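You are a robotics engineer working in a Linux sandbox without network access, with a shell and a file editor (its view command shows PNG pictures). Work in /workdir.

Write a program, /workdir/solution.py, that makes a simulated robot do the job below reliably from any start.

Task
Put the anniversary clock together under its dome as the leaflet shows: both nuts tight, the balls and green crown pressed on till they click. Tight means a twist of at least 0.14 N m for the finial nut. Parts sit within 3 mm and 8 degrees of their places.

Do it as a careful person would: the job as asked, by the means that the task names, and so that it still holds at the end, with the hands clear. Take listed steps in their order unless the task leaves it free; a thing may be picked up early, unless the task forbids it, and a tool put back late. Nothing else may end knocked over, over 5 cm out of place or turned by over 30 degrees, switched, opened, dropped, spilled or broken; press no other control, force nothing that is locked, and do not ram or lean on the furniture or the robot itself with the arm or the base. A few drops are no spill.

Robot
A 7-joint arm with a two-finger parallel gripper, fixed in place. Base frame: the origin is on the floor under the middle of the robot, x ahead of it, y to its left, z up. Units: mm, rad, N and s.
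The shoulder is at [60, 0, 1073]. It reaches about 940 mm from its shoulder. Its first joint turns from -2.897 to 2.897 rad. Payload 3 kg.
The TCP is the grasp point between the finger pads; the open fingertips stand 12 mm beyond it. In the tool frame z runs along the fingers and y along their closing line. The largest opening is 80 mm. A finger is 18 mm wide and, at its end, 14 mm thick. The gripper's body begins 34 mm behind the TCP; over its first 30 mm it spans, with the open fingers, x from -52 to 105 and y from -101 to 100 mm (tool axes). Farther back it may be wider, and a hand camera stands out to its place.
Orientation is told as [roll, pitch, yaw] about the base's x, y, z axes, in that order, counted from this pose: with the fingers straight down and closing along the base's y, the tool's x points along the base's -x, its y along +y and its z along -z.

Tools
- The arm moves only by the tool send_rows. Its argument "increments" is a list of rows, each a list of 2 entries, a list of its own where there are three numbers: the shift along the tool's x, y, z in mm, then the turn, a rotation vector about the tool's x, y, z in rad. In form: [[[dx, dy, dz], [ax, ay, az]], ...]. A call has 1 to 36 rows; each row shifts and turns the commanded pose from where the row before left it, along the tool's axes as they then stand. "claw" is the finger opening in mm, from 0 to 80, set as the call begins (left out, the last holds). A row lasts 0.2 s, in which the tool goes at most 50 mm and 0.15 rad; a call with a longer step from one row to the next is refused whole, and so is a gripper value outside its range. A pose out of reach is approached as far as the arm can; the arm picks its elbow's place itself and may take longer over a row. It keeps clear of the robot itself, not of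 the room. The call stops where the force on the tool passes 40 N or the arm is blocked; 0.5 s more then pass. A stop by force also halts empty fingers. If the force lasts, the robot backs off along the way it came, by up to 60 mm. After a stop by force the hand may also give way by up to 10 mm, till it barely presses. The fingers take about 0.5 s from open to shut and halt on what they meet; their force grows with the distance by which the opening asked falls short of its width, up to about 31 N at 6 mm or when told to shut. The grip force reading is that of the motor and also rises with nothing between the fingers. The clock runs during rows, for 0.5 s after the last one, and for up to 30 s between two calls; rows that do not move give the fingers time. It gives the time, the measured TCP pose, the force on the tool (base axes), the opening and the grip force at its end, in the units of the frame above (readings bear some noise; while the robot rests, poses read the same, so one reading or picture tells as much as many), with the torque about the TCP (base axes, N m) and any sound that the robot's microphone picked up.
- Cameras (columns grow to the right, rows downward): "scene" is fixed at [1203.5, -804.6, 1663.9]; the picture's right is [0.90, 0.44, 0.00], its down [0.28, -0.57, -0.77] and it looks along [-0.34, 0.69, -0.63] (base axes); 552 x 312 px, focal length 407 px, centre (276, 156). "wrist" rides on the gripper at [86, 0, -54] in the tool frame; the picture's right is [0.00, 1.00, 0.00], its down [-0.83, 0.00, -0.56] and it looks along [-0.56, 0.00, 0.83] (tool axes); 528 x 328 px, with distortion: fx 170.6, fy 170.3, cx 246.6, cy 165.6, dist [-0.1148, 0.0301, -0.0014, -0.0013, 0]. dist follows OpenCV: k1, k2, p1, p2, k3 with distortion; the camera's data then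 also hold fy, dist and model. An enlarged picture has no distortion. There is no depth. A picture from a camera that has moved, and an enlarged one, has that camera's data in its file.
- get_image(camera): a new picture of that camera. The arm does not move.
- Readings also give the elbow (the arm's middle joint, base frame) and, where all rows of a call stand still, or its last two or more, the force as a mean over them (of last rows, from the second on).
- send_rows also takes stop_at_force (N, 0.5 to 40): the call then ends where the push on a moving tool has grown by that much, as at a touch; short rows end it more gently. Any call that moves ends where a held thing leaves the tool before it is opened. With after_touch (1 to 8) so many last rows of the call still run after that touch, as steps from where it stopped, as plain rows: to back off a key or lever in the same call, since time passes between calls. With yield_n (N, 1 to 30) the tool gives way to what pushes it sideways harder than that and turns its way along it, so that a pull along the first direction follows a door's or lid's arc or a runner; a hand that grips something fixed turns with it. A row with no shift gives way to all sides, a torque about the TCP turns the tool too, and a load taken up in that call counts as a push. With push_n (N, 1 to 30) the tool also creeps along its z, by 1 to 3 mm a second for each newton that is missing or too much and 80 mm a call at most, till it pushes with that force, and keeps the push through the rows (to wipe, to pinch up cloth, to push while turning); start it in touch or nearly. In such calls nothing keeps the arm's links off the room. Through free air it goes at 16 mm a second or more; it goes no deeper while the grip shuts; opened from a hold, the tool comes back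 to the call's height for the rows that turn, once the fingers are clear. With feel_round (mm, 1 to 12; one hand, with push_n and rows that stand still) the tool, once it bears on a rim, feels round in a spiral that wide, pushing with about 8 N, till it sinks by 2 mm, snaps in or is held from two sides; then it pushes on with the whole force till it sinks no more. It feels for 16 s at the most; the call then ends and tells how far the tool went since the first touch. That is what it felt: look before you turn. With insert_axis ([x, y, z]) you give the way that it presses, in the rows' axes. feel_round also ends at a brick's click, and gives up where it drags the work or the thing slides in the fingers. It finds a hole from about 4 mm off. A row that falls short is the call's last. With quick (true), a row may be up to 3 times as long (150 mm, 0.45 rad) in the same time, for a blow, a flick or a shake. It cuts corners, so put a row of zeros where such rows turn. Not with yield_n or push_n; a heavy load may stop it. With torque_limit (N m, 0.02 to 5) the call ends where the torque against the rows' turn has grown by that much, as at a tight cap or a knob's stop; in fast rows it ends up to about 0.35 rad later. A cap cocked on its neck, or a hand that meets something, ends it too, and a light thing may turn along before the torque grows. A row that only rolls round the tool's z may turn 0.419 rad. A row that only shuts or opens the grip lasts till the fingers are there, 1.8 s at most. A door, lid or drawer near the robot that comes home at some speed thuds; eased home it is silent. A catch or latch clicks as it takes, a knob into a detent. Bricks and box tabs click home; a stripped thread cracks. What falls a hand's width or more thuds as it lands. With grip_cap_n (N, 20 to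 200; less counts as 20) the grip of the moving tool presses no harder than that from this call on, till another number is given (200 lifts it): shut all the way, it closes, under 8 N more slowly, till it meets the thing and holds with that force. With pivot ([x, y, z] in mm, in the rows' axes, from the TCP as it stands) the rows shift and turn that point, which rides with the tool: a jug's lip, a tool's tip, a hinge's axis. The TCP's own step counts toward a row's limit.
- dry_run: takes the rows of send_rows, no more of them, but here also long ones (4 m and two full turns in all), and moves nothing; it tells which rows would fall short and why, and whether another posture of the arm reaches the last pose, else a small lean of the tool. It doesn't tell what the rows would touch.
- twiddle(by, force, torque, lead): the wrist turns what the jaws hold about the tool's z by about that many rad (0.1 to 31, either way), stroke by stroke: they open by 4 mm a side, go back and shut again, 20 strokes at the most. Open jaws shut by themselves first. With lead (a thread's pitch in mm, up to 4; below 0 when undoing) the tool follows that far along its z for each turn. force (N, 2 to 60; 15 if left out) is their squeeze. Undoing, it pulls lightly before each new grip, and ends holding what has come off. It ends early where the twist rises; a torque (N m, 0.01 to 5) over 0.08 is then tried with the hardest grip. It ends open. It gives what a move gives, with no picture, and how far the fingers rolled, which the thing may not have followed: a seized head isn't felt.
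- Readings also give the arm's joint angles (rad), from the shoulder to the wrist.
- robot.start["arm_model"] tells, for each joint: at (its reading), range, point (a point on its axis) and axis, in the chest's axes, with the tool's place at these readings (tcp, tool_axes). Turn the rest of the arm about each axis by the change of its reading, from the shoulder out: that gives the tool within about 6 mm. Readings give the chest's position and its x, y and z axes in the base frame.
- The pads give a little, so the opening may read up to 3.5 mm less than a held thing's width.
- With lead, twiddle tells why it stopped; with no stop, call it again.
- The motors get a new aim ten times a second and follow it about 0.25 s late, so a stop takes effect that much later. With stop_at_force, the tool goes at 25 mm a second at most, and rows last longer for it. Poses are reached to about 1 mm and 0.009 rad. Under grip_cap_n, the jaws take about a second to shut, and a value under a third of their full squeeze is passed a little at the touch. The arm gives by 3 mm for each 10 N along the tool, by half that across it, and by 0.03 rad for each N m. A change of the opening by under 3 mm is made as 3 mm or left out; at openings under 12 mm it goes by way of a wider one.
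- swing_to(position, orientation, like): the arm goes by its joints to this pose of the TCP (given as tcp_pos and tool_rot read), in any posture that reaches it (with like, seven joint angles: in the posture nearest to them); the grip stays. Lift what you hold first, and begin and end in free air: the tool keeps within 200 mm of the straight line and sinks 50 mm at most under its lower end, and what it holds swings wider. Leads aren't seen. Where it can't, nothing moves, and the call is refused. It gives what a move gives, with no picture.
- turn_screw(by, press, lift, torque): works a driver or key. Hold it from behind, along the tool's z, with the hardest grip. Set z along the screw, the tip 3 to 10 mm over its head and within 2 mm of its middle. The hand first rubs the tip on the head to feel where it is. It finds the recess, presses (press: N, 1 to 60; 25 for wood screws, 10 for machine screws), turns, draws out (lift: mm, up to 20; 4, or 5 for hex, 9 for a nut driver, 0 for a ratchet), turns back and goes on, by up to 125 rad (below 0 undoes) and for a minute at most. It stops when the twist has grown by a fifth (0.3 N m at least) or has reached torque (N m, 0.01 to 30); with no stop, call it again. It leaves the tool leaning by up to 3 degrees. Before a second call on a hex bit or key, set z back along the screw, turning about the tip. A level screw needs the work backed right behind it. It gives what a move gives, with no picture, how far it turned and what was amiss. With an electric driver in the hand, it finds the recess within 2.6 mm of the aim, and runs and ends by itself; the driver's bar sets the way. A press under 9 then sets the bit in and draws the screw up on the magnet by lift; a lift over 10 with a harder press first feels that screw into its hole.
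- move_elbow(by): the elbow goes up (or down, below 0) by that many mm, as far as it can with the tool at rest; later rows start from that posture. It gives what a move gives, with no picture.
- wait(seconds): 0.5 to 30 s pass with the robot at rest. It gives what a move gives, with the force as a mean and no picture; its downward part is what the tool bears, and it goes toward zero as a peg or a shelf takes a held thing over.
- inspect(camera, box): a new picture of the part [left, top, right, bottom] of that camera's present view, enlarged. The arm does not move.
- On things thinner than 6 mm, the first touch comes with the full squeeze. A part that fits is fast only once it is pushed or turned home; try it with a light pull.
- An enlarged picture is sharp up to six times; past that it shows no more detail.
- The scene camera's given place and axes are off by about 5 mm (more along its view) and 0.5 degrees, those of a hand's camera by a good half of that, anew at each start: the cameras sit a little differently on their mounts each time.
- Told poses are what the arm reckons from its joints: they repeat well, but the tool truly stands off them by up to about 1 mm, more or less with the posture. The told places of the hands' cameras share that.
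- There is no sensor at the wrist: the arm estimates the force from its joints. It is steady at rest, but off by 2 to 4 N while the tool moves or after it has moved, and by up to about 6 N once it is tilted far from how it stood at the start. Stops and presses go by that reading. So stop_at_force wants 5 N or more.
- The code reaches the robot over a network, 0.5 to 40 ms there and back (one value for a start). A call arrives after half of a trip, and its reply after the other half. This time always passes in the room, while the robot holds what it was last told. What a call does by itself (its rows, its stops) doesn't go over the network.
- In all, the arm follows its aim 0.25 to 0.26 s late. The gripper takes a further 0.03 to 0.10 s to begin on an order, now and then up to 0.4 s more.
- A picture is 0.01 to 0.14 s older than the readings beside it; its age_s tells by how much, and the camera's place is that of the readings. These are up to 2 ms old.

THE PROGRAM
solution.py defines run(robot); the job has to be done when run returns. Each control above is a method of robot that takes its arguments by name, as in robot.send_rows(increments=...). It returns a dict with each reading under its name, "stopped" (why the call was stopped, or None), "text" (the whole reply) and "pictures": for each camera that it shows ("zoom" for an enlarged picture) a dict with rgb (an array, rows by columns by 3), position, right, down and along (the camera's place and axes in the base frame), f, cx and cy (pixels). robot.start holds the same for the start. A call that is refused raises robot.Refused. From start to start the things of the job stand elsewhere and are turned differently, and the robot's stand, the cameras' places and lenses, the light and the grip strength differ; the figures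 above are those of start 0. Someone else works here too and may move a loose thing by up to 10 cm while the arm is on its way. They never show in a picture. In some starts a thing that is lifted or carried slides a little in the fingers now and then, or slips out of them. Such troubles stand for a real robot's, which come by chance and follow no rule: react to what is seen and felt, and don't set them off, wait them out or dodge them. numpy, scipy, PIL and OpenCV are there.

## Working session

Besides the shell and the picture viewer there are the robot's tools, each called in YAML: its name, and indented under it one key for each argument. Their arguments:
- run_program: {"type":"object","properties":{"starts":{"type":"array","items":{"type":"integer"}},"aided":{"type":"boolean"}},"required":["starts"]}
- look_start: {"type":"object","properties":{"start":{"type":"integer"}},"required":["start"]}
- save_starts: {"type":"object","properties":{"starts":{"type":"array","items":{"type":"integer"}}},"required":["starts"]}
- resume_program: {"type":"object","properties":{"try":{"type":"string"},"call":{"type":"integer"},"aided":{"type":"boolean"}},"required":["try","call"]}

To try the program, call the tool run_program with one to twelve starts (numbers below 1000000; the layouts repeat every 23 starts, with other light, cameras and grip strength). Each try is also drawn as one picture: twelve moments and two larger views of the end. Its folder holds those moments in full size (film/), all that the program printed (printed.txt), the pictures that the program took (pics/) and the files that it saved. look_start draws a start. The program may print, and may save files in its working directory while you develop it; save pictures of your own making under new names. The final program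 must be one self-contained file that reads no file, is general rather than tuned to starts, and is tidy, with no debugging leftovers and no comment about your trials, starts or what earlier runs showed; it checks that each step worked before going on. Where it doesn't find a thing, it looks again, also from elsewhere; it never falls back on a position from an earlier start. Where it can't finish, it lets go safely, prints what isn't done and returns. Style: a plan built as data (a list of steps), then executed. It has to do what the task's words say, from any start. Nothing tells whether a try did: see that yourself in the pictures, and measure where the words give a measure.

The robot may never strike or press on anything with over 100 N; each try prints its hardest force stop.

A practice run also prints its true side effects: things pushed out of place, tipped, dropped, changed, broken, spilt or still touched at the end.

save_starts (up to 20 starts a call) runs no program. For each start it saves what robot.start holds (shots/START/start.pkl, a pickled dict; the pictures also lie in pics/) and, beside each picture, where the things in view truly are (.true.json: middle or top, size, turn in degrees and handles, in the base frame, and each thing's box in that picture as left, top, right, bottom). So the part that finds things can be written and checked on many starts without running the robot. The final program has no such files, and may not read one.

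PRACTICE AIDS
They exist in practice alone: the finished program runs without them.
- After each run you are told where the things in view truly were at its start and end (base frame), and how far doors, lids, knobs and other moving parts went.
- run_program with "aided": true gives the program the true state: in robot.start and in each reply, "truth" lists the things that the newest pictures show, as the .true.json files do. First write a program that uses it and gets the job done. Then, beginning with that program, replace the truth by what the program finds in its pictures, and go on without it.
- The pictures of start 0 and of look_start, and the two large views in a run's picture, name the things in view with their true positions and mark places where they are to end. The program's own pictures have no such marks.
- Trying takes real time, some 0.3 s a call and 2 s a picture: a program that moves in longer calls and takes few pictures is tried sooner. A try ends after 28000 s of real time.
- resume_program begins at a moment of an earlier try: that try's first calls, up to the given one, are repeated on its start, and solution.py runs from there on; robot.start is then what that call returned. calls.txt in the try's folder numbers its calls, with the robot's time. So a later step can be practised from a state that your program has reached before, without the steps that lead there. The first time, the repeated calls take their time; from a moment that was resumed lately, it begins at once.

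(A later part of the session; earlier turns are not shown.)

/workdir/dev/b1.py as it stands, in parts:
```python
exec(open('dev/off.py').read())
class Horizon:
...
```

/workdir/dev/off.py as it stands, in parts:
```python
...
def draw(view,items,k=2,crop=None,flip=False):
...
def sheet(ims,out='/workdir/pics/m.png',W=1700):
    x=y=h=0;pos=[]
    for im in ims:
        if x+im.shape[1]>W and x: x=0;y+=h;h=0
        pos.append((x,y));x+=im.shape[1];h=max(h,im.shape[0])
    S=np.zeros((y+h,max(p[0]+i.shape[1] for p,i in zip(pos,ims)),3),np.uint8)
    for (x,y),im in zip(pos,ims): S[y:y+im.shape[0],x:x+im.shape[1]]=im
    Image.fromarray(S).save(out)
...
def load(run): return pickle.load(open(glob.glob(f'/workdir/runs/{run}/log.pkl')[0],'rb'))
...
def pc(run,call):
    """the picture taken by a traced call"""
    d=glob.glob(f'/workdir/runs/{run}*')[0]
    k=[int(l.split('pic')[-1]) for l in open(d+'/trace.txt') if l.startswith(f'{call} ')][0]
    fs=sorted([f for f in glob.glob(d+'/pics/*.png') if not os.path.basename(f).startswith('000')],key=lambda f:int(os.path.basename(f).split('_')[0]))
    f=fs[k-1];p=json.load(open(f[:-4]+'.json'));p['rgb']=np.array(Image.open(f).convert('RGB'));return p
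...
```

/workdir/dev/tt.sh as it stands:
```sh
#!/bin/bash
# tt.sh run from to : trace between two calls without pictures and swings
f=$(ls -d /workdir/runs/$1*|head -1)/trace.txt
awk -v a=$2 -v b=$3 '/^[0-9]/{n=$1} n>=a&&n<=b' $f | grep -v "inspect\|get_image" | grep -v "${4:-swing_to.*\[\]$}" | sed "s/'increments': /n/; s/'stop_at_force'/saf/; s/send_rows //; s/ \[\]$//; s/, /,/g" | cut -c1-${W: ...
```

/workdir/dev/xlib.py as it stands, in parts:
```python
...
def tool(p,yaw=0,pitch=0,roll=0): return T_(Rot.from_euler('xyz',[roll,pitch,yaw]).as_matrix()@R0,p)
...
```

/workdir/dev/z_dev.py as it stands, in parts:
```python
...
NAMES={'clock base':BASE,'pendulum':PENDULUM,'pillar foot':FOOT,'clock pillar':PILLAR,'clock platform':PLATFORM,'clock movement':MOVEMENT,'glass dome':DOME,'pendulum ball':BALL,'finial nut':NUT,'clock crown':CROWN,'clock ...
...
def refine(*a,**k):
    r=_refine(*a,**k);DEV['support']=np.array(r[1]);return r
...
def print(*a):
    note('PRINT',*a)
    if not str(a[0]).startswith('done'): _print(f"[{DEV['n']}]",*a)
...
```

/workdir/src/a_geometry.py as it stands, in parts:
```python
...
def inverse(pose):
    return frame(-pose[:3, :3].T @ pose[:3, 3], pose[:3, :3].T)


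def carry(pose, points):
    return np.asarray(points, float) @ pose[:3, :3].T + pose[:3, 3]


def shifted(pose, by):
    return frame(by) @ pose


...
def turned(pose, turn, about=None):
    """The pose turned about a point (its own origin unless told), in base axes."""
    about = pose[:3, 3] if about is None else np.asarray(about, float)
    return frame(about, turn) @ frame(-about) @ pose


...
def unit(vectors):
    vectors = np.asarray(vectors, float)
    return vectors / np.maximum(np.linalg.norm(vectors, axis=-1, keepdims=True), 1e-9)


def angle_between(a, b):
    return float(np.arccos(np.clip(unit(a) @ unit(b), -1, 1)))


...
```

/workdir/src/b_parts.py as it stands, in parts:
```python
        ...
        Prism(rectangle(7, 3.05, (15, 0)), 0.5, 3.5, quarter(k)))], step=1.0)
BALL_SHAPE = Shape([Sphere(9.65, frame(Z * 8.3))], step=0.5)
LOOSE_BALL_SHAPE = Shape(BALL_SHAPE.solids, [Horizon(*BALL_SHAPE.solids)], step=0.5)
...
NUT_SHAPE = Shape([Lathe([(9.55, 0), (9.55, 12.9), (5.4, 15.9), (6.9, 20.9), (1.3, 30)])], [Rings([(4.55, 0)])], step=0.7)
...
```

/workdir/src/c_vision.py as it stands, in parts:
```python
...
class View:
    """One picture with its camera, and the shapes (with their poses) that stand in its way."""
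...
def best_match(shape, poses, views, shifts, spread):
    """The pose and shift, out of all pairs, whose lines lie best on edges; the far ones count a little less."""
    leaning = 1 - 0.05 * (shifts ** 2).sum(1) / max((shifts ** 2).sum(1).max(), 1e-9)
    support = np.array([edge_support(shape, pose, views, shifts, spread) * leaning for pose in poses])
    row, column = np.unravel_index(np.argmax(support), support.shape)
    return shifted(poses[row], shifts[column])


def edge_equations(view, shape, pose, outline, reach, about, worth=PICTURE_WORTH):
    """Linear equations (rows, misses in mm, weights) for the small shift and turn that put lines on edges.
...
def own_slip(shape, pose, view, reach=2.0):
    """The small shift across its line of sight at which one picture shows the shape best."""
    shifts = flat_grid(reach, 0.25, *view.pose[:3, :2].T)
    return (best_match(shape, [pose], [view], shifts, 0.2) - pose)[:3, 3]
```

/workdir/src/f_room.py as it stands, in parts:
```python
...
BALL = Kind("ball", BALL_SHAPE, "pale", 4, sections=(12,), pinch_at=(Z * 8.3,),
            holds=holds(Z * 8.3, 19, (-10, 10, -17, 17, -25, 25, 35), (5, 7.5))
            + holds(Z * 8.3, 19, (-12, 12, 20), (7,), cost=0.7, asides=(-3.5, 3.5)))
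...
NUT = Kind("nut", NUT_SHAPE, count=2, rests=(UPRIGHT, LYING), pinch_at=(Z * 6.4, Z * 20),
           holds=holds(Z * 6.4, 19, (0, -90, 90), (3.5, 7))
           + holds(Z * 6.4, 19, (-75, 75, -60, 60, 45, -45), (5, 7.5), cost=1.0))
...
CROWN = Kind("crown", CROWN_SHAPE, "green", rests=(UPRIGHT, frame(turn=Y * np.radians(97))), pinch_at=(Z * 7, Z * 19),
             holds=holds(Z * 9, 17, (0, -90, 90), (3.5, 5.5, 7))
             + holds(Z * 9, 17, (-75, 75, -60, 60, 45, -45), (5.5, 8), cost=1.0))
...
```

```bash
cd /workdir && grep -h twiddle runs/034_start{5,8,20}/trace.txt | sed "s/.*-> //; s/, /,/g" | cut -c1-260; dev/tt.sh 034_start20 470 500 | grep -v "update base" | cut -c1-190 | head -48
```

```text
789.4 [575.8,150.8,867.2] [-0.003,0.005,-2.113] F[-0.2,-0.9,0.1] w28.2 ['fingers rolled: 20.071','strokes: 7']
871.2 [575.9,149.6,863.9] [0.0,0.003,0.157] F[-1.4,-0.4,1.0] w27.8 ['fingers rolled: 17.558','strokes: 9','stopped: the twist at the wrist rose to the torque asked for']
1003.2 [585.3,245.1,865.6] [-0.007,0.005,-1.943] F[-1.1,-0.6,0.5] w28.3 ['fingers rolled: 18.85','strokes: 7']
1078.7 [584.0,247.2,863.4] [0.005,0.012,-1.192] F[-0.3,-1.1,1.4] w28.5 ['fingers rolled: 18.256','strokes: 8','stopped: the twist at the wrist rose to the torque asked for']
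723.0 [211.1,480.3,867.6] [0.002,0.016,-0.586] F[-0.6,0.2,0.4] w28.1 ['fingers rolled: 18.151','strokes: 7']
790.0 [210.9,480.5,864.4] [0.014,0.007,-0.421] F[0.0,-0.1,0.6] w28.1 ['fingers rolled: 18.675','strokes: 7']
847.9 [210.7,480.8,863.9] [-0.007,-0.004,2.313] F[0.4,-0.7,-0.1] w28.3 ['fingers rolled: 10.873','strokes: 6','stopped: the twist at the wrist rose to the torque asked for']
1011.3 [211.2,381.7,866.6] [0.009,-0.007,-0.429] F[1.0,-0.4,-0.3] w28.1 ['fingers rolled: 20.071','strokes: 7']
1092.8 [211.5,381.2,864.0] [-0.01,-0.011,1.293] F[0.7,-1.5,0.1] w28.1 ['fingers rolled: 17.785','strokes: 9','stopped: the twist at the wrist rose to the torque asked for']
820.7 [564.1,323.0,864.5] [-0.003,-0.012,-1.77] F[-0.5,-1.9,-0.1] w29.4 ['fingers rolled: 20.595','strokes: 7']
895.4 [564.3,323.4,862.2] [-0.002,0.005,0.813] F[0.2,-0.4,1.2] w28.5 ['fingers rolled: 16.895','strokes: 8','stopped: the twist at the wrist rose to the torque asked for']
1293.3 [465.2,383.2,866.1] [-0.004,0.0,-1.686] F[-0.3,-0.3,1.8] w29.7 ['fingers rolled: 19.199','strokes: 7']
1371.3 [464.4,383.1,863.2] [-0.002,0.002,-0.518] F[-0.5,-0.4,1.0] w28.2 ['fingers rolled: 18.256','strokes: 8','stopped: the twist at the wrist rose to the torque asked for']
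470 {n4,saf: 8.0} -> 639.9 [522.4,348.7,876.5] [-0.007,0.011,2.606] F[0.2,-0.9,-0.7] w33.9
471 {n1,saf: 8.0} -> 640.6 [522.5,348.6,877.4] [-0.009,0.01,2.604] F[0.3,-0.9,-1.0] w33.9
472 {n8,saf: 8.0} -> 642.8 [523.0,348.9,866.7] [-0.009,0.01,2.604] F[1.3,-0.9,-1.2] w33.9
473 {n7,saf: 8.0} -> 644.7 [522.5,348.5,857.0] [-0.008,0.007,2.605] F[1.5,-0.8,0.8] w33.9
   # lower -> -0.06 ERR [-0.9,-0.7,50.2] tilt 0/0 yaw 149/149.0
474 {n2,'claw': 48.0} -> 645.8 [522.5,348.5,857.0] [-0.008,0.007,2.605] F[1.4,-0.6,1.0] w47.7
475 {n6} -> 647.6 [522.5,348.6,927.1] [-0.009,0.007,2.604] F[1.6,-0.1,0.9] w47.7
   # height platform 1.5 ERR [-0.4,-0.3,-1.1] tilt 0/0 yaw 149/149.0
   # PRINT done: lay the platform on the pillars
   # end lay the platform on the pillars True 37s real 4s cpu
   # ===== screw nut 1 tight
   # update movement 2 True [0.76,0.81] [619.13,451.06,738.97] ERR [-0.3,-1.2,-0.9] tilt 0/0 yaw -65/-65.0
   # move nut 0.5s ('cost',1.11,'slide',0,'open',33,33,'take z',[-0.0,0.0,-1.0],'put z',[0.24,-0.97,-0.0],'in tool',[-6.4,0.0,3.5])
   # move nut 2.3s ('cost',2.3,'slide',0,'open',33,33,'take z',[-0.16,0.69,-0.71],'put z',[-0.71,0.01,-0.71],'in tool',[4.5,0.0,12.0])
   # update nut 2 True [0.62,0.59] [669.77,300.87,748.62] ERR [-0.4,0.1,-0.4] tilt 90/90 yaw -144/-144.0
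   # move nut 0.6s ('cost',1.11,'slide',0,'open',33,33,'take z',[-0.0,0.0,-1.0],'put z',[0.24,-0.97,-0.0],'in tool',[-6.4,0.0,3.5])
488 {n2,'claw': 33.0} -> 669.0 [657.6,295.2,845.8] [-0.002,0.0,2.02] F[-0.8,-0.4,0.7] w32.7
   # update nut 1 True [0.63,0.59,0.66] [669.41,301.02,748.56] ERR [-0.7,0.2,-0.4] tilt 90/90 yaw -144/-144.0
493 {n3} -> 674.6 [663.6,297.4,777.6] [-0.004,0.0,0.63] F[-0.6,0.5,1.5] w32.7
494 {n7,saf: 8.0} -> 676.6 [665.6,297.5,752.0] [-0.002,0.002,0.632] F[-0.4,-0.2,0.5] w32.7
495 {n2,'claw': 0.0} -> 677.7 [665.6,297.5,752.0] [-0.002,0.002,0.632] F[-1.0,-0.4,-0.1] w17.7
496 {n5} -> 679.3 [665.0,297.2,801.7] [-0.002,0.002,0.632] F[1.2,-0.6,0.7] w0.0 ['stopped in row 5: the held thing left the tool; the commanded pose is now the measured one']
   # PRINT trouble (screw nut 1 tight): the nut slipped out of the fingers
497 {n2,'claw': 80.0} -> 680.6 [665.0,297.2,801.7] [-0.002,0.002,0.632] F[1.1,-0.5,0.6] w80.1
```

```bash
cd /workdir && dev/tt.sh 034_start20 570 790 | grep  "#\|stopped" | grep -v "update \(board\|leaflet\|rest\|dome\|movem\)" | cut -c1-190 | head -70
```

```text
   # update base 2 True [0.72,0.77] [523.03,347.67,739.08] ERR [-1.0,-0.3,-1.4] tilt 0/0 yaw 149/148.0
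   # height nut 0.5 ERR [0.0,-0.3,-1.3] tilt 0/0 yaw 179/-19.0
   # PRINT done: screw nut 1 tight
   # end screw nut 1 tight True 365s real 19s cpu
   # ===== screw nut 2 tight
   # update base 2 True [0.75,0.72] [523.09,347.53,739.09] ERR [-0.9,-0.5,-1.4] tilt 0/0 yaw 149/148.0
   # update nut 2 True [0.58,0.64] [637.12,330.82,748.59] ERR [-0.7,-0.0,-0.4] tilt 90/90 yaw -82/8.0
   # move nut 1.1s ('cost',2.57,'slide',0,'open',33,33,'take z',[-0.1,0.7,-0.71],'put z',[-0.69,-0.17,-0.71],'in tool',[4.5,0.0,12.0])
   # update nut 1 True [0.59,0.64,0.57] [636.77,330.59,748.53] ERR [-1.0,-0.2,-0.5] tilt 90/90 yaw -81/8.0
596 {n5} -> 939.5 [638.0,319.6,795.3] [0.0,0.785,-1.425] F[-0.9,0.6,1.4] w0.0 ['stopped in row 5: the held thing left the tool; the commanded pose is now the measured one']
   # PRINT trouble (screw nut 2 tight): the nut slipped out of the fingers
   # update base 2 True [0.72,0.74] [522.92,347.48,739.11] ERR [-1.1,-0.5,-1.4] tilt 0/0 yaw 149/148.0
   # update nut 2 True [0.58,0.61] [625.66,341.9,748.57] ERR [-0.1,-0.5,-0.4] tilt 90/90 yaw -74/17.0
   # move nut 0.2s None
   # move nut 5.8s ('cost',3.01,'slide',0.0,'open',36,36,'take z',[-0.0,0.0,-1.0],'put z',[0.0,0.0,-1.0],'in tool',[-17.6,-5.1,5.0])
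   # update nut 1 True [0.59,0.63,0.65] [625.58,341.79,748.49] ERR [-0.2,-0.6,-0.5] tilt 90/90 yaw -74/17.0
   # PRINT trouble (screw nut 2 tight): the fingers did not get hold of the nut
   # update base 2 True [0.75,0.73] [523.19,347.65,739.09] ERR [-0.8,-0.3,-1.4] tilt 0/0 yaw 149/148.0
   # update nut 2 False [0.0,0.02] [625.58,341.79,748.49] ERR [11.8,55.4,-0.5] tilt 90/90 yaw -74/13.0
   # PRINT trouble (screw nut 2 tight): the nut is not where it was
   # update base 2 True [0.73,0.74] [523.0,348.01,739.12] ERR [-1.0,0.0,-1.4] tilt 0/0 yaw 149/148.0
   # update nut 2 True [0.56,0.68] [613.66,286.24,748.59] ERR [-1.1,-0.4,-0.4] tilt 90/90 yaw -77/13.0
   # move nut 0.3s ('cost',1.28,'slide',0,'open',33,33,'take z',[-0.0,-0.0,-1.0],'put z',[0.23,-0.97,-0.0],'in tool',[-6.4,0.0,3.5])
   # update nut 1 True [0.57,0.71,0.64] [613.6,285.89,748.5] ERR [-1.1,-0.7,-0.5] tilt 90/90 yaw -77/13.0
   # held nut [0.63] in tool [-5.48,0.02,3.79] [1.0,0.0,-0.01] ERR [0.2,-1.6,-1.0] tilt 89/90 yaw -86/13.0
   # move nut 0.2s ('cost',1.31,'slide',0,'open',19,33,'take z',[-0.0,-0.0,-1.0],'put z',[0.23,-0.97,-0.01],'in tool',[-5.5,0.0,3.8])
   # held nut [0.59] in tool [-5.46,0.03,3.1] [1.0,0.0,-0.02] ERR [-1.1,1.4,2.7] tilt 0/1 yaw -77/36.0
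   # update base 1 True [0.73,0.74,0.68] [523.24,347.77,739.17] ERR [-0.8,-0.2,-1.3] tilt 0/0 yaw 148/148.0
709 {n7,saf: 8.0} -> 1065.0 [480.9,376.8,864.7] [-0.058,1.548,1.749] F[-5.3,-0.5,1.6] w16.8 ["stopped in row 7: the force on the tool changed by as much as was asked; the commanded pose now 
   # lower -> 4.0 ERR [-1.1,1.3,38.7] tilt 0/0 yaw -77/36.0
   # held nut [0.7] in tool [-8.49,0.01,5.07] [1.0,0.0,-0.02] ERR [-1.0,0.0,0.3] tilt 0/2 yaw -76/36.0
   # update base 1 True [0.73,0.73,0.69,0.45] [522.63,347.67,739.2] ERR [2.6,-0.3,-1.3] tilt 0/0 yaw 149/150.0
715 {n7,saf: 8.0} -> 1071.9 [481.1,378.1,870.3] [0.145,1.555,1.953] F[-1.6,0.2,1.5] w16.8 ["stopped in row 6: the force on the tool changed by as much as was asked; the commanded pose now li
   # lower -> 6.52 ERR [1.0,-4.0,30.3] tilt 0/1 yaw -76/36.0
   # held nut [0.69] in tool [-8.44,0.01,5.02] [1.0,-0.0,-0.02] ERR [-0.2,0.4,-0.4] tilt 0/1 yaw -76/36.0
   # update base 1 True [0.73,0.73,0.69,0.53,0.49] [522.23,347.75,739.14] ERR [2.2,-0.3,-1.4] tilt 0/0 yaw 149/150.0
721 {n7,saf: 8.0} -> 1078.9 [481.5,377.4,870.3] [0.061,1.548,1.867] F[-1.1,-0.3,1.4] w16.8 ["stopped in row 5: the force on the tool changed by as much as was asked; the commanded pose now l
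   # lower -> 6.63 ERR [-2.2,0.4,33.5] tilt 0/1 yaw -76/36.0
   # held nut [0.71] in tool [-8.41,0.01,4.99] [1.0,-0.0,-0.02] ERR [-0.3,-0.2,-0.3] tilt 0/1 yaw -76/36.0
   # update base 1 True [0.73,0.73,0.68,0.52,0.53,0.5] [522.24,347.97,739.04] ERR [2.2,-0.0,-1.5] tilt 0/0 yaw 148/150.0
727 {n7,saf: 8.0} -> 1086.3 [478.7,376.9,868.9] [0.143,1.555,1.943] F[-2.4,0.1,2.2] w16.8 ["stopped in row 6: the force on the tool changed by as much as was asked; the commanded pose now li
   # lower -> 5.36 ERR [1.7,0.8,34.6] tilt 0/1 yaw -76/36.0
   # held nut [0.7] in tool [-8.38,0.02,4.98] [1.0,-0.0,-0.02] ERR [-0.7,-0.3,-0.5] tilt 0/1 yaw -77/36.0
   # update base 1 True [0.72,0.72,0.69,0.55,0.56,0.55,0.55] [521.78,347.76,738.98] ERR [1.8,-0.2,-1.5] tilt 0/0 yaw 149/150.0
733 {n7,saf: 8.0} -> 1093.8 [479.4,379.2,870.4] [-0.445,1.555,1.365] F[-2.2,0.1,1.7] w16.8 ["stopped in row 5: the force on the tool changed by as much as was asked; the commanded pose now l
   # lower -> 6.95 ERR [-0.7,-0.3,33.4] tilt 0/1 yaw -77/36.0
   # held nut [0.71] in tool [-8.37,0.03,4.97] [1.0,-0.0,-0.02] ERR [-0.7,0.1,-0.1] tilt 0/1 yaw -76/36.0
   # update base 1 True [0.72,0.71,0.66,0.56,0.58,0.58,0.59,0.55] [521.48,347.73,738.95] ERR [1.5,-0.3,-1.5] tilt 0/0 yaw 149/150.0
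739 {n7,saf: 8.0} -> 1101.7 [478.6,376.3,868.6] [0.17,1.555,1.978] F[-4.6,-0.6,3.1] w16.8 ["stopped in row 7: the force on the tool changed by as much as was asked; the commanded pose now li
   # lower -> 5.19 ERR [0.4,2.1,34.1] tilt 0/1 yaw -76/36.0
   # PRINT trouble (screw nut 2 tight): the nut does not go on
   # move nut 0.0s None
   # move nut 0.0s ('cost',0.17,'slide',0.0,'open',19,33,'take z',[0.24,-0.97,-0.02],'put z',[-0.01,0.02,-1.0],'in tool',[-8.4,0.0,5.0])
   # lower -> -1.07 ERR [-81.4,46.6,44.9] tilt 0/0 yaw -76/-17.0
   # update base 2 True [0.74,0.74] [519.51,347.37,738.96] ERR [-0.5,-0.6,-1.5] tilt 0/0 yaw 150/150.0
   # update nut 2 True [0.74,0.6] [64.73,611.07,748.57] ERR [-0.8,-0.9,-0.4] tilt 90/90 yaw 30/30.0
   # move nut 0.2s ('cost',1.11,'slide',0,'open',33,33,'take z',[0.0,0.0,-1.0],'put z',[0.26,-0.96,-0.0],'in tool',[-6.4,0.0,3.5])
   # update nut 1 True [0.75,0.64,0.69] [64.75,611.16,748.5] ERR [-0.8,-0.9,-0.5] tilt 90/90 yaw 30/30.0
   # held nut [0.66] in tool [-6.55,0.03,4.28] [1.0,0.0,-0.01] ERR [-0.5,-0.7,-1.2] tilt 89/90 yaw -59/30.0
   # move nut 0.1s ('cost',1.1,'slide',0,'open',19,33,'take z',[-0.0,0.0,-1.0],'put z',[0.26,-0.96,-0.01],'in tool',[-6.5,0.0,4.3])
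   # held nut [0.59] in tool [-5.57,0.03,3.08] [1.0,0.0,-0.02] ERR [-0.7,1.2,3.3] tilt 1/1 yaw -75/38.0
   # update base 1 True [0.74,0.75,0.7] [519.72,347.43,739.0] ERR [-0.3,-0.6,-1.5] tilt 0/0 yaw 150/150.0
778 {n7,saf: 8.0} -> 1156.6 [476.7,374.5,865.7] [0.202,1.546,2.04] F[-2.0,0.2,-9.1] w16.8 ["stopped in row 5: the force on the tool changed by as much as was asked; the commanded pose now li
   # lower -> 5.06 ERR [-0.8,2.2,38.3] tilt 1/0 yaw -75/38.0
   # held nut [0.6] in tool [-8.46,-0.01,4.51] [1.0,-0.0,0.07] ERR [-0.7,-0.2,0.1] tilt 5/8 yaw -75/40.0
   # update base 1 False [0.73,0.75,0.69,0.16] [519.72,347.43,739.0] ERR [11.7,-11.6,-1.5] tilt 0/0 yaw 150/150.0
   # PRINT trouble (screw nut 2 tight): the base is not where it was
   # move nut 0.0s None
   # move nut 0.0s ('cost',0.19,'slide',0.0,'open',19,33,'take z',[0.26,-0.96,-0.02],'put z',[0.04,-0.06,-1.0],'in tool',[-8.5,-0.0,4.5])
   # lower -> -0.65 ERR [-69.8,32.4,44.7] tilt 5/0 yaw -75/-18.0
```

```bash
cd /workdir && cat >> dev/off.py <<'EOF'
KINDS={k.name:k for k in NAMES.values()}
def looks(run):
    return pickle.load(open(glob.glob(f'/workdir/runs/{run}*')[0]+'/looks.pkl','rb'))
def view_of(run,L):
    v=View(pc(run,L['call']));v.pose=L['pose'];v.screens=[(eval(n),p) for n,p in L['screens']];return v
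def true_of(L):
    k=KINDS[L['kind']];name=[n for n,x in NAMES.items() if x is k][0];m=carry(L['prior'],k.shape.middle)
    c=[t for t in L['truth'] if t['name']==name]
    return min(c,key=lambda t:np.linalg.norm(np.array(t['centre'])-m)) if c else None
EOF
python3 - <<'EOF'
exec(open('dev/off.py').read())
ims=[]
for run in ('034_start5','034_start8','034_start20'):
    for L in looks(run):
        if L['held'] and L['kind']=='nut':
            t=true_of(L);c=carry(inverse(L['tool']),t['centre']);p=inverse(L['tool'])@L['prior']
            print(run,L['call'],'true mid',c.round(1),'prior mid',carry(p,NUT_SHAPE.middle).round(1),p[:3,2].round(2))
            if run.endswith('20') and L['call'] in range(690,715) or run.endswith('t5') or L['call'] in range(765,777):
                v=view_of(run,L);im=draw(v,[(NUT_SHAPE,L['prior'])],k=2,crop=25)[::-1,::-1].copy();cv2.putText(im,str(L['call']),(4,16),0,.6,(255,255,0),2);ims.append(im)
sheet(ims)
EOF
```

```text
034_start5 517 true mid [-9.6  0.6  2.8] prior mid [-9.5 -0.   3.4] [-1. -0.  0.]
034_start5 522 true mid [-10.2  -0.1   2.6] prior mid [-10.   -0.    3.7] [-1.   -0.   -0.02]
034_start5 571 true mid [ 8.6 -0.6  2.9] prior mid [ 8.4 -0.   3.8] [ 1. -0.  0.]
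034_start5 577 true mid [8.5 0.2 4.2] prior mid [ 8.8 -0.   3.4] [ 1.   -0.   -0.01]
034_start8 461 true mid [ 9.  -0.4  3.7] prior mid [ 8.8 -0.   3.8] [ 1. -0. -0.]
034_start8 466 true mid [ 9.4 -0.2  4.3] prior mid [10.2 -0.   3.1] [ 1.   -0.   -0.01]
034_start8 509 true mid [ 7.2 -0.2  3. ] prior mid [ 8.4 -0.   3.9] [1. 0. 0.]
034_start8 513 true mid [ 8.1 -0.8  2.9] prior mid [ 9.7 -0.   2.8] [ 1.    0.   -0.02]
034_start8 519 true mid [ 5.3 -1.1  3.2] prior mid [ 9.3 -0.   3. ] [ 1.   -0.   -0.01]
034_start8 525 true mid [ 5.2 -0.3  3.7] prior mid [6.4 0.  3.3] [ 1.    0.   -0.01]
034_start8 531 true mid [ 4.8 -0.3  3.9] prior mid [5.8 0.  3.7] [ 1.  0. -0.]
034_start8 537 true mid [ 5.  -0.4  3.3] prior mid [5.8 0.  3.7] [1. 0. 0.]
034_start8 543 true mid [ 5.5 -1.   3.6] prior mid [ 6.4 -0.   3.4] [1. 0. 0.]
034_start20 542 true mid [-6.6  0.5  0.8] prior mid [-7.4 -0.   1.8] [-0.71 -0.   -0.71]
034_start20 547 true mid [-6.9 -0.6  1.6] prior mid [-5.4 -0.   1.5] [-0.71 -0.   -0.71]
034_start20 700 true mid [ 7.9 -0.1  2.6] prior mid [8.6 0.  3.4] [1. 0. 0.]
034_start20 705 true mid [ 6.8 -0.7  4.4] prior mid [9.5 0.1 3.6] [ 1.    0.   -0.01]
034_start20 711 true mid [ 6.2 -0.9  5. ] prior mid [9.5 0.1 2.8] [ 1.    0.   -0.02]
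034_start20 717 true mid [ 7.  -0.1  5.2] prior mid [6.5 0.  4.8] [ 1.    0.   -0.02]
034_start20 723 true mid [ 6.9 -0.4  4.6] prior mid [ 6.6 -0.   4.8] [ 1.   -0.   -0.02]
034_start20 729 true mid [ 7.1 -0.8  4.5] prior mid [ 6.6 -0.   4.7] [ 1.   -0.   -0.02]
034_start20 735 true mid [ 6.7 -0.6  4.9] prior mid [6.6 0.  4.7] [ 1.   -0.   -0.02]
034_start20 770 true mid [ 8.1 -0.7  2.9] prior mid [8.  0.  3.5] [ 1.  0. -0.]
034_start20 774 true mid [ 6.1 -0.3  4.1] prior mid [8.5 0.1 4.1] [ 1.    0.   -0.01]
034_start20 780 true mid [ 6.4 -0.7  5.6] prior mid [9.4 0.1 2.8] [ 1.    0.   -0.02]
034_start20 829 true mid [ 8.1 -1.1  3. ] prior mid [8.4 0.  4.1] [ 1.  0. -0.]
034_start20 832 true mid [ 9.1 -0.6  4.8] prior mid [9.3 0.1 4.3] [ 1.    0.   -0.02]
```

View /workdir/pics/m.png

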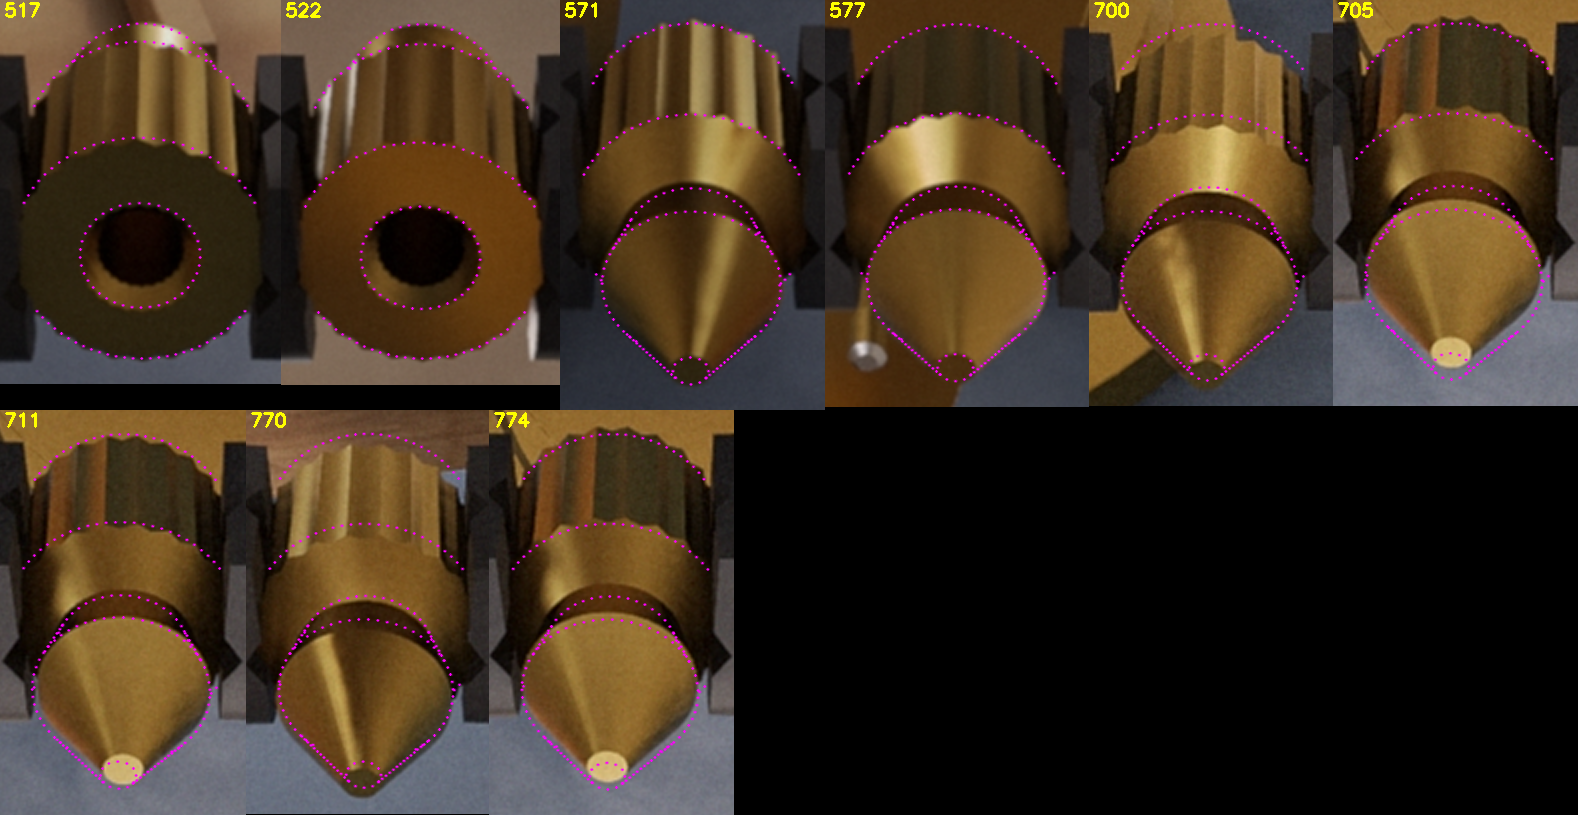

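```bash
cd /workdir && cat > dev/h1.py <<'EOF'
exec(open('dev/off.py').read())
import collections
R=collections.defaultdict(list)
for run in sys.argv[1:]:
    for L in looks(run):
        if not L['held']: continue
        k=KINDS[L['kind']];t=true_of(L)
        if t is None: continue
        v=view_of(run,L);tool=L['tool'];mid=k.shape.middle+(Z*.7 if k is BALL else 0)
        d=np.array(t['centre'])-carry(L['prior'],mid)
        if np.linalg.norm(d)>12: continue
        d-=tool[:3,1]*(d@tool[:3,1])
        pose=shifted(L['prior'],d);pose=shifted(pose,own_slip(k.shape,pose,v))
        edge_equations.__defaults__=(400,)
        sw=0 if k in(BALL,NUT,CROWN) else .01
        pose,s=refine(k.shape,pose,[v],[3,.2,3,.003,sw,.003],tool[:3,:3],carry(tool,Z*3.5),reaches=(.8,.5,.3,.2,.2))
        e=carry(pose,mid)-t['centre'];ray=unit(carry(pose,mid)-v.eye);ac=np.cross(ray,tool[:3,1])
        R[k.name].append((e@ray,e@ac,s[0],*carry(inverse(tool)@pose,k.shape.middle)[[0,2]],L['call']))
for k,r in R.items():
    r=np.array(r);print(k,len(r),'depth err mean/sd',r[:,0].mean().round(2),r[:,0].std().round(2),'across',r[:,1].mean().round(2),r[:,1].std().round(2),'support',r[:,2].min().round(2))
    if k in('nut','movement'): print(' '.join(f'{int(x[5])}:({x[3]:.1f},{x[4]:.1f})' for x in r))
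EOF
OMP_NUM_THREADS=1 python3 dev/h1.py 034_start5 034_start8 034_start20
```

```text
pendulum 6 depth err mean/sd 1.0 0.27 across -0.49 0.37 support 0.65
ball 24 depth err mean/sd -1.62 0.69 across -1.04 0.41 support 0.55
foot 12 depth err mean/sd 1.06 1.01 across -0.75 0.5 support 0.7
pillar 12 depth err mean/sd 0.55 0.7 across -0.99 0.34 support 0.77
platform 6 depth err mean/sd 0.59 0.31 across -0.7 0.39 support 0.7
nut 27 depth err mean/sd -0.08 0.53 across -0.48 0.64 support 0.42
517:(-9.5,3.6) 522:(-10.0,3.8) 571:(8.6,3.6) 577:(8.8,3.5) 461:(9.7,3.4) 466:(9.5,3.6) 509:(8.6,3.5) 513:(8.6,3.5) 519:(5.8,3.6) 525:(6.0,3.6) 531:(5.9,3.7) 537:(6.0,3.7) 543:(6.0,3.7) 542:(-6.1,2.0) 547:(-6.2,2.3) 700:(8.9,3.9) 705:(7.0,4.5) 711:(6.7,4.6) 717:(6.7,4.6) 723:(6.7,4.7) 729:(6.6,4.7) 735:(6.6,4.7) 770:(8.1,4.3) 774:(6.7,4.7) 780:(6.2,6.7) 829:(8.6,4.8) 832:(8.8,4.7)
movement 17 depth err mean/sd 0.09 0.48 across -0.11 0.5 support 0.58
623:(-0.7,16.6) 628:(-0.7,16.7) 588:(-0.4,15.3) 591:(-0.2,15.3) 597:(0.1,15.2) 603:(-0.0,15.2) 609:(-0.1,15.1) 613:(0.0,14.8) 617:(0.0,14.8) 680:(0.9,15.0) 685:(0.8,14.9) 691:(0.9,15.0) 697:(0.3,15.3) 703:(0.7,15.1) 877:(0.4,16.0) 880:(0.2,15.6) 887:(0.3,15.7)
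crown 7 depth err mean/sd -0.17 0.61 across -0.58 0.48 support 0.69
dome 4 depth err mean/sd -0.64 0.37 across -0.65 0.24 support 0.66
```

```bash
cd /workdir && sed -i 's/Sphere(9.65, frame(Z \* 8.3))/Sphere(9.8, frame(Z * 8.3))/' src/b_parts.py && cat > dev/h2.py <<'EOF'
exec(open('dev/off.py').read())
import collections
R=collections.defaultdict(list)
edge_equations.__defaults__=(400,)
for run in sys.argv[1:]:
    for L in looks(run):
        if not L['held']: continue
        k=KINDS[L['kind']];t=true_of(L)
        if t is None: continue
        v=view_of(run,L);tool=L['tool'];mid=k.shape.middle+(Z*.7 if k is BALL else 0)
        if np.linalg.norm(np.array(t['centre'])-carry(L['prior'],mid))>12: continue
        pose=L['prior'];shape=k.shape;pads=carry(tool,Z*3.5)
        steps=np.arange(-6,7)*min(1.2/shape.radius,.06) if k is not BALL else [0]
        across=unit(np.cross(tool[:3,1],Z));fall=np.cross(across,tool[:3,1])
        pose=best_match(shape,[turned(pose,tool[:3,1]*s,pads) for s in steps],[v],np.arange(-10,10.1,.4)[:,None]*fall,.3)
        sw=0 if k is BALL else .05
        pose,s=refine(shape,pose,[v],[2,.2,2,sw/10,sw,sw/10],tool[:3,:3],pads,reaches=(1.2,.8,.5,.3,.2))
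        e=carry(pose,mid)-t['centre'];ray=unit(carry(pose,mid)-v.eye);ac=np.cross(ray,tool[:3,1])
        R[k.name].append((e@ray,e@ac,s[0],np.degrees(angle_between(pose[:3,2],Z)),t['tilt'],L['call']))
for k,r in R.items():
    r=np.array(r);print(k,len(r),'depth',r[:,0].mean().round(2),r[:,0].std().round(2),'across',r[:,1].mean().round(2),r[:,1].std().round(2),'support',r[:,2].min().round(2))
    if k!='ball': print('   ',' '.join(f'{x[3]:.1f}/{x[4]:.0f}' for x in r))
EOF
OMP_NUM_THREADS=1 python3 dev/h2.py 034_start5 034_start8 034_start20
```

```text
pendulum 6 depth 0.96 0.27 across -0.49 0.37 support 0.65
    0.2/0 0.4/0 0.2/0 1.1/1 0.2/0 0.4/0
ball 24 depth 0.04 0.97 across -1.04 0.43 support 0.55
foot 12 depth 1.1 1.04 across -0.75 0.5 support 0.7
    0.1/0 0.4/0 0.1/0 0.6/0 0.1/0 0.3/0 0.1/0 0.3/0 0.1/0 0.3/0 0.2/0 1.1/1
pillar 12 depth 0.43 0.77 across -0.99 0.34 support 0.77
    0.2/0 0.6/1 0.9/0 0.3/1 0.1/0 0.2/1 0.4/0 0.4/0 0.3/0 0.5/0 0.3/0 0.2/1
platform 6 depth 0.85 0.49 across -0.77 0.47 support 0.71
    1.1/0 0.4/1 0.5/0 0.3/1 0.2/0 0.5/0
nut 27 depth -0.03 0.98 across -0.44 0.64 support 0.59
    89.0/90 0.1/1 89.6/90 0.5/1 89.4/90 0.2/1 89.4/90 0.4/1 0.3/1 0.7/2 0.1/1 0.5/1 0.1/1 88.1/90 0.2/0 89.4/90 0.2/1 0.2/2 0.2/1 0.2/1 0.4/1 0.3/1 89.2/90 0.3/1 6.6/8 89.4/90 0.2/1
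movement 17 depth -0.27 1.83 across 0.22 1.2 support 0.2
    0.5/0 1.5/1 0.6/0 0.6/1 2.2/3 7.2/5 0.3/13 0.8/14 4.2/14 0.7/0 0.1/1 0.9/1 1.4/2 1.4/2 0.4/0 1.7/2 0.3/1
crown 7 depth -0.59 0.85 across -0.58 0.44 support 0.7
    96.3/97 0.1/0 96.3/97 0.9/0 96.2/97 1.0/1 0.1/1
dome 4 depth -0.75 0.39 across -0.37 0.63 support 0.68
    0.1/0 0.5/0 0.3/0 1.5/0
```

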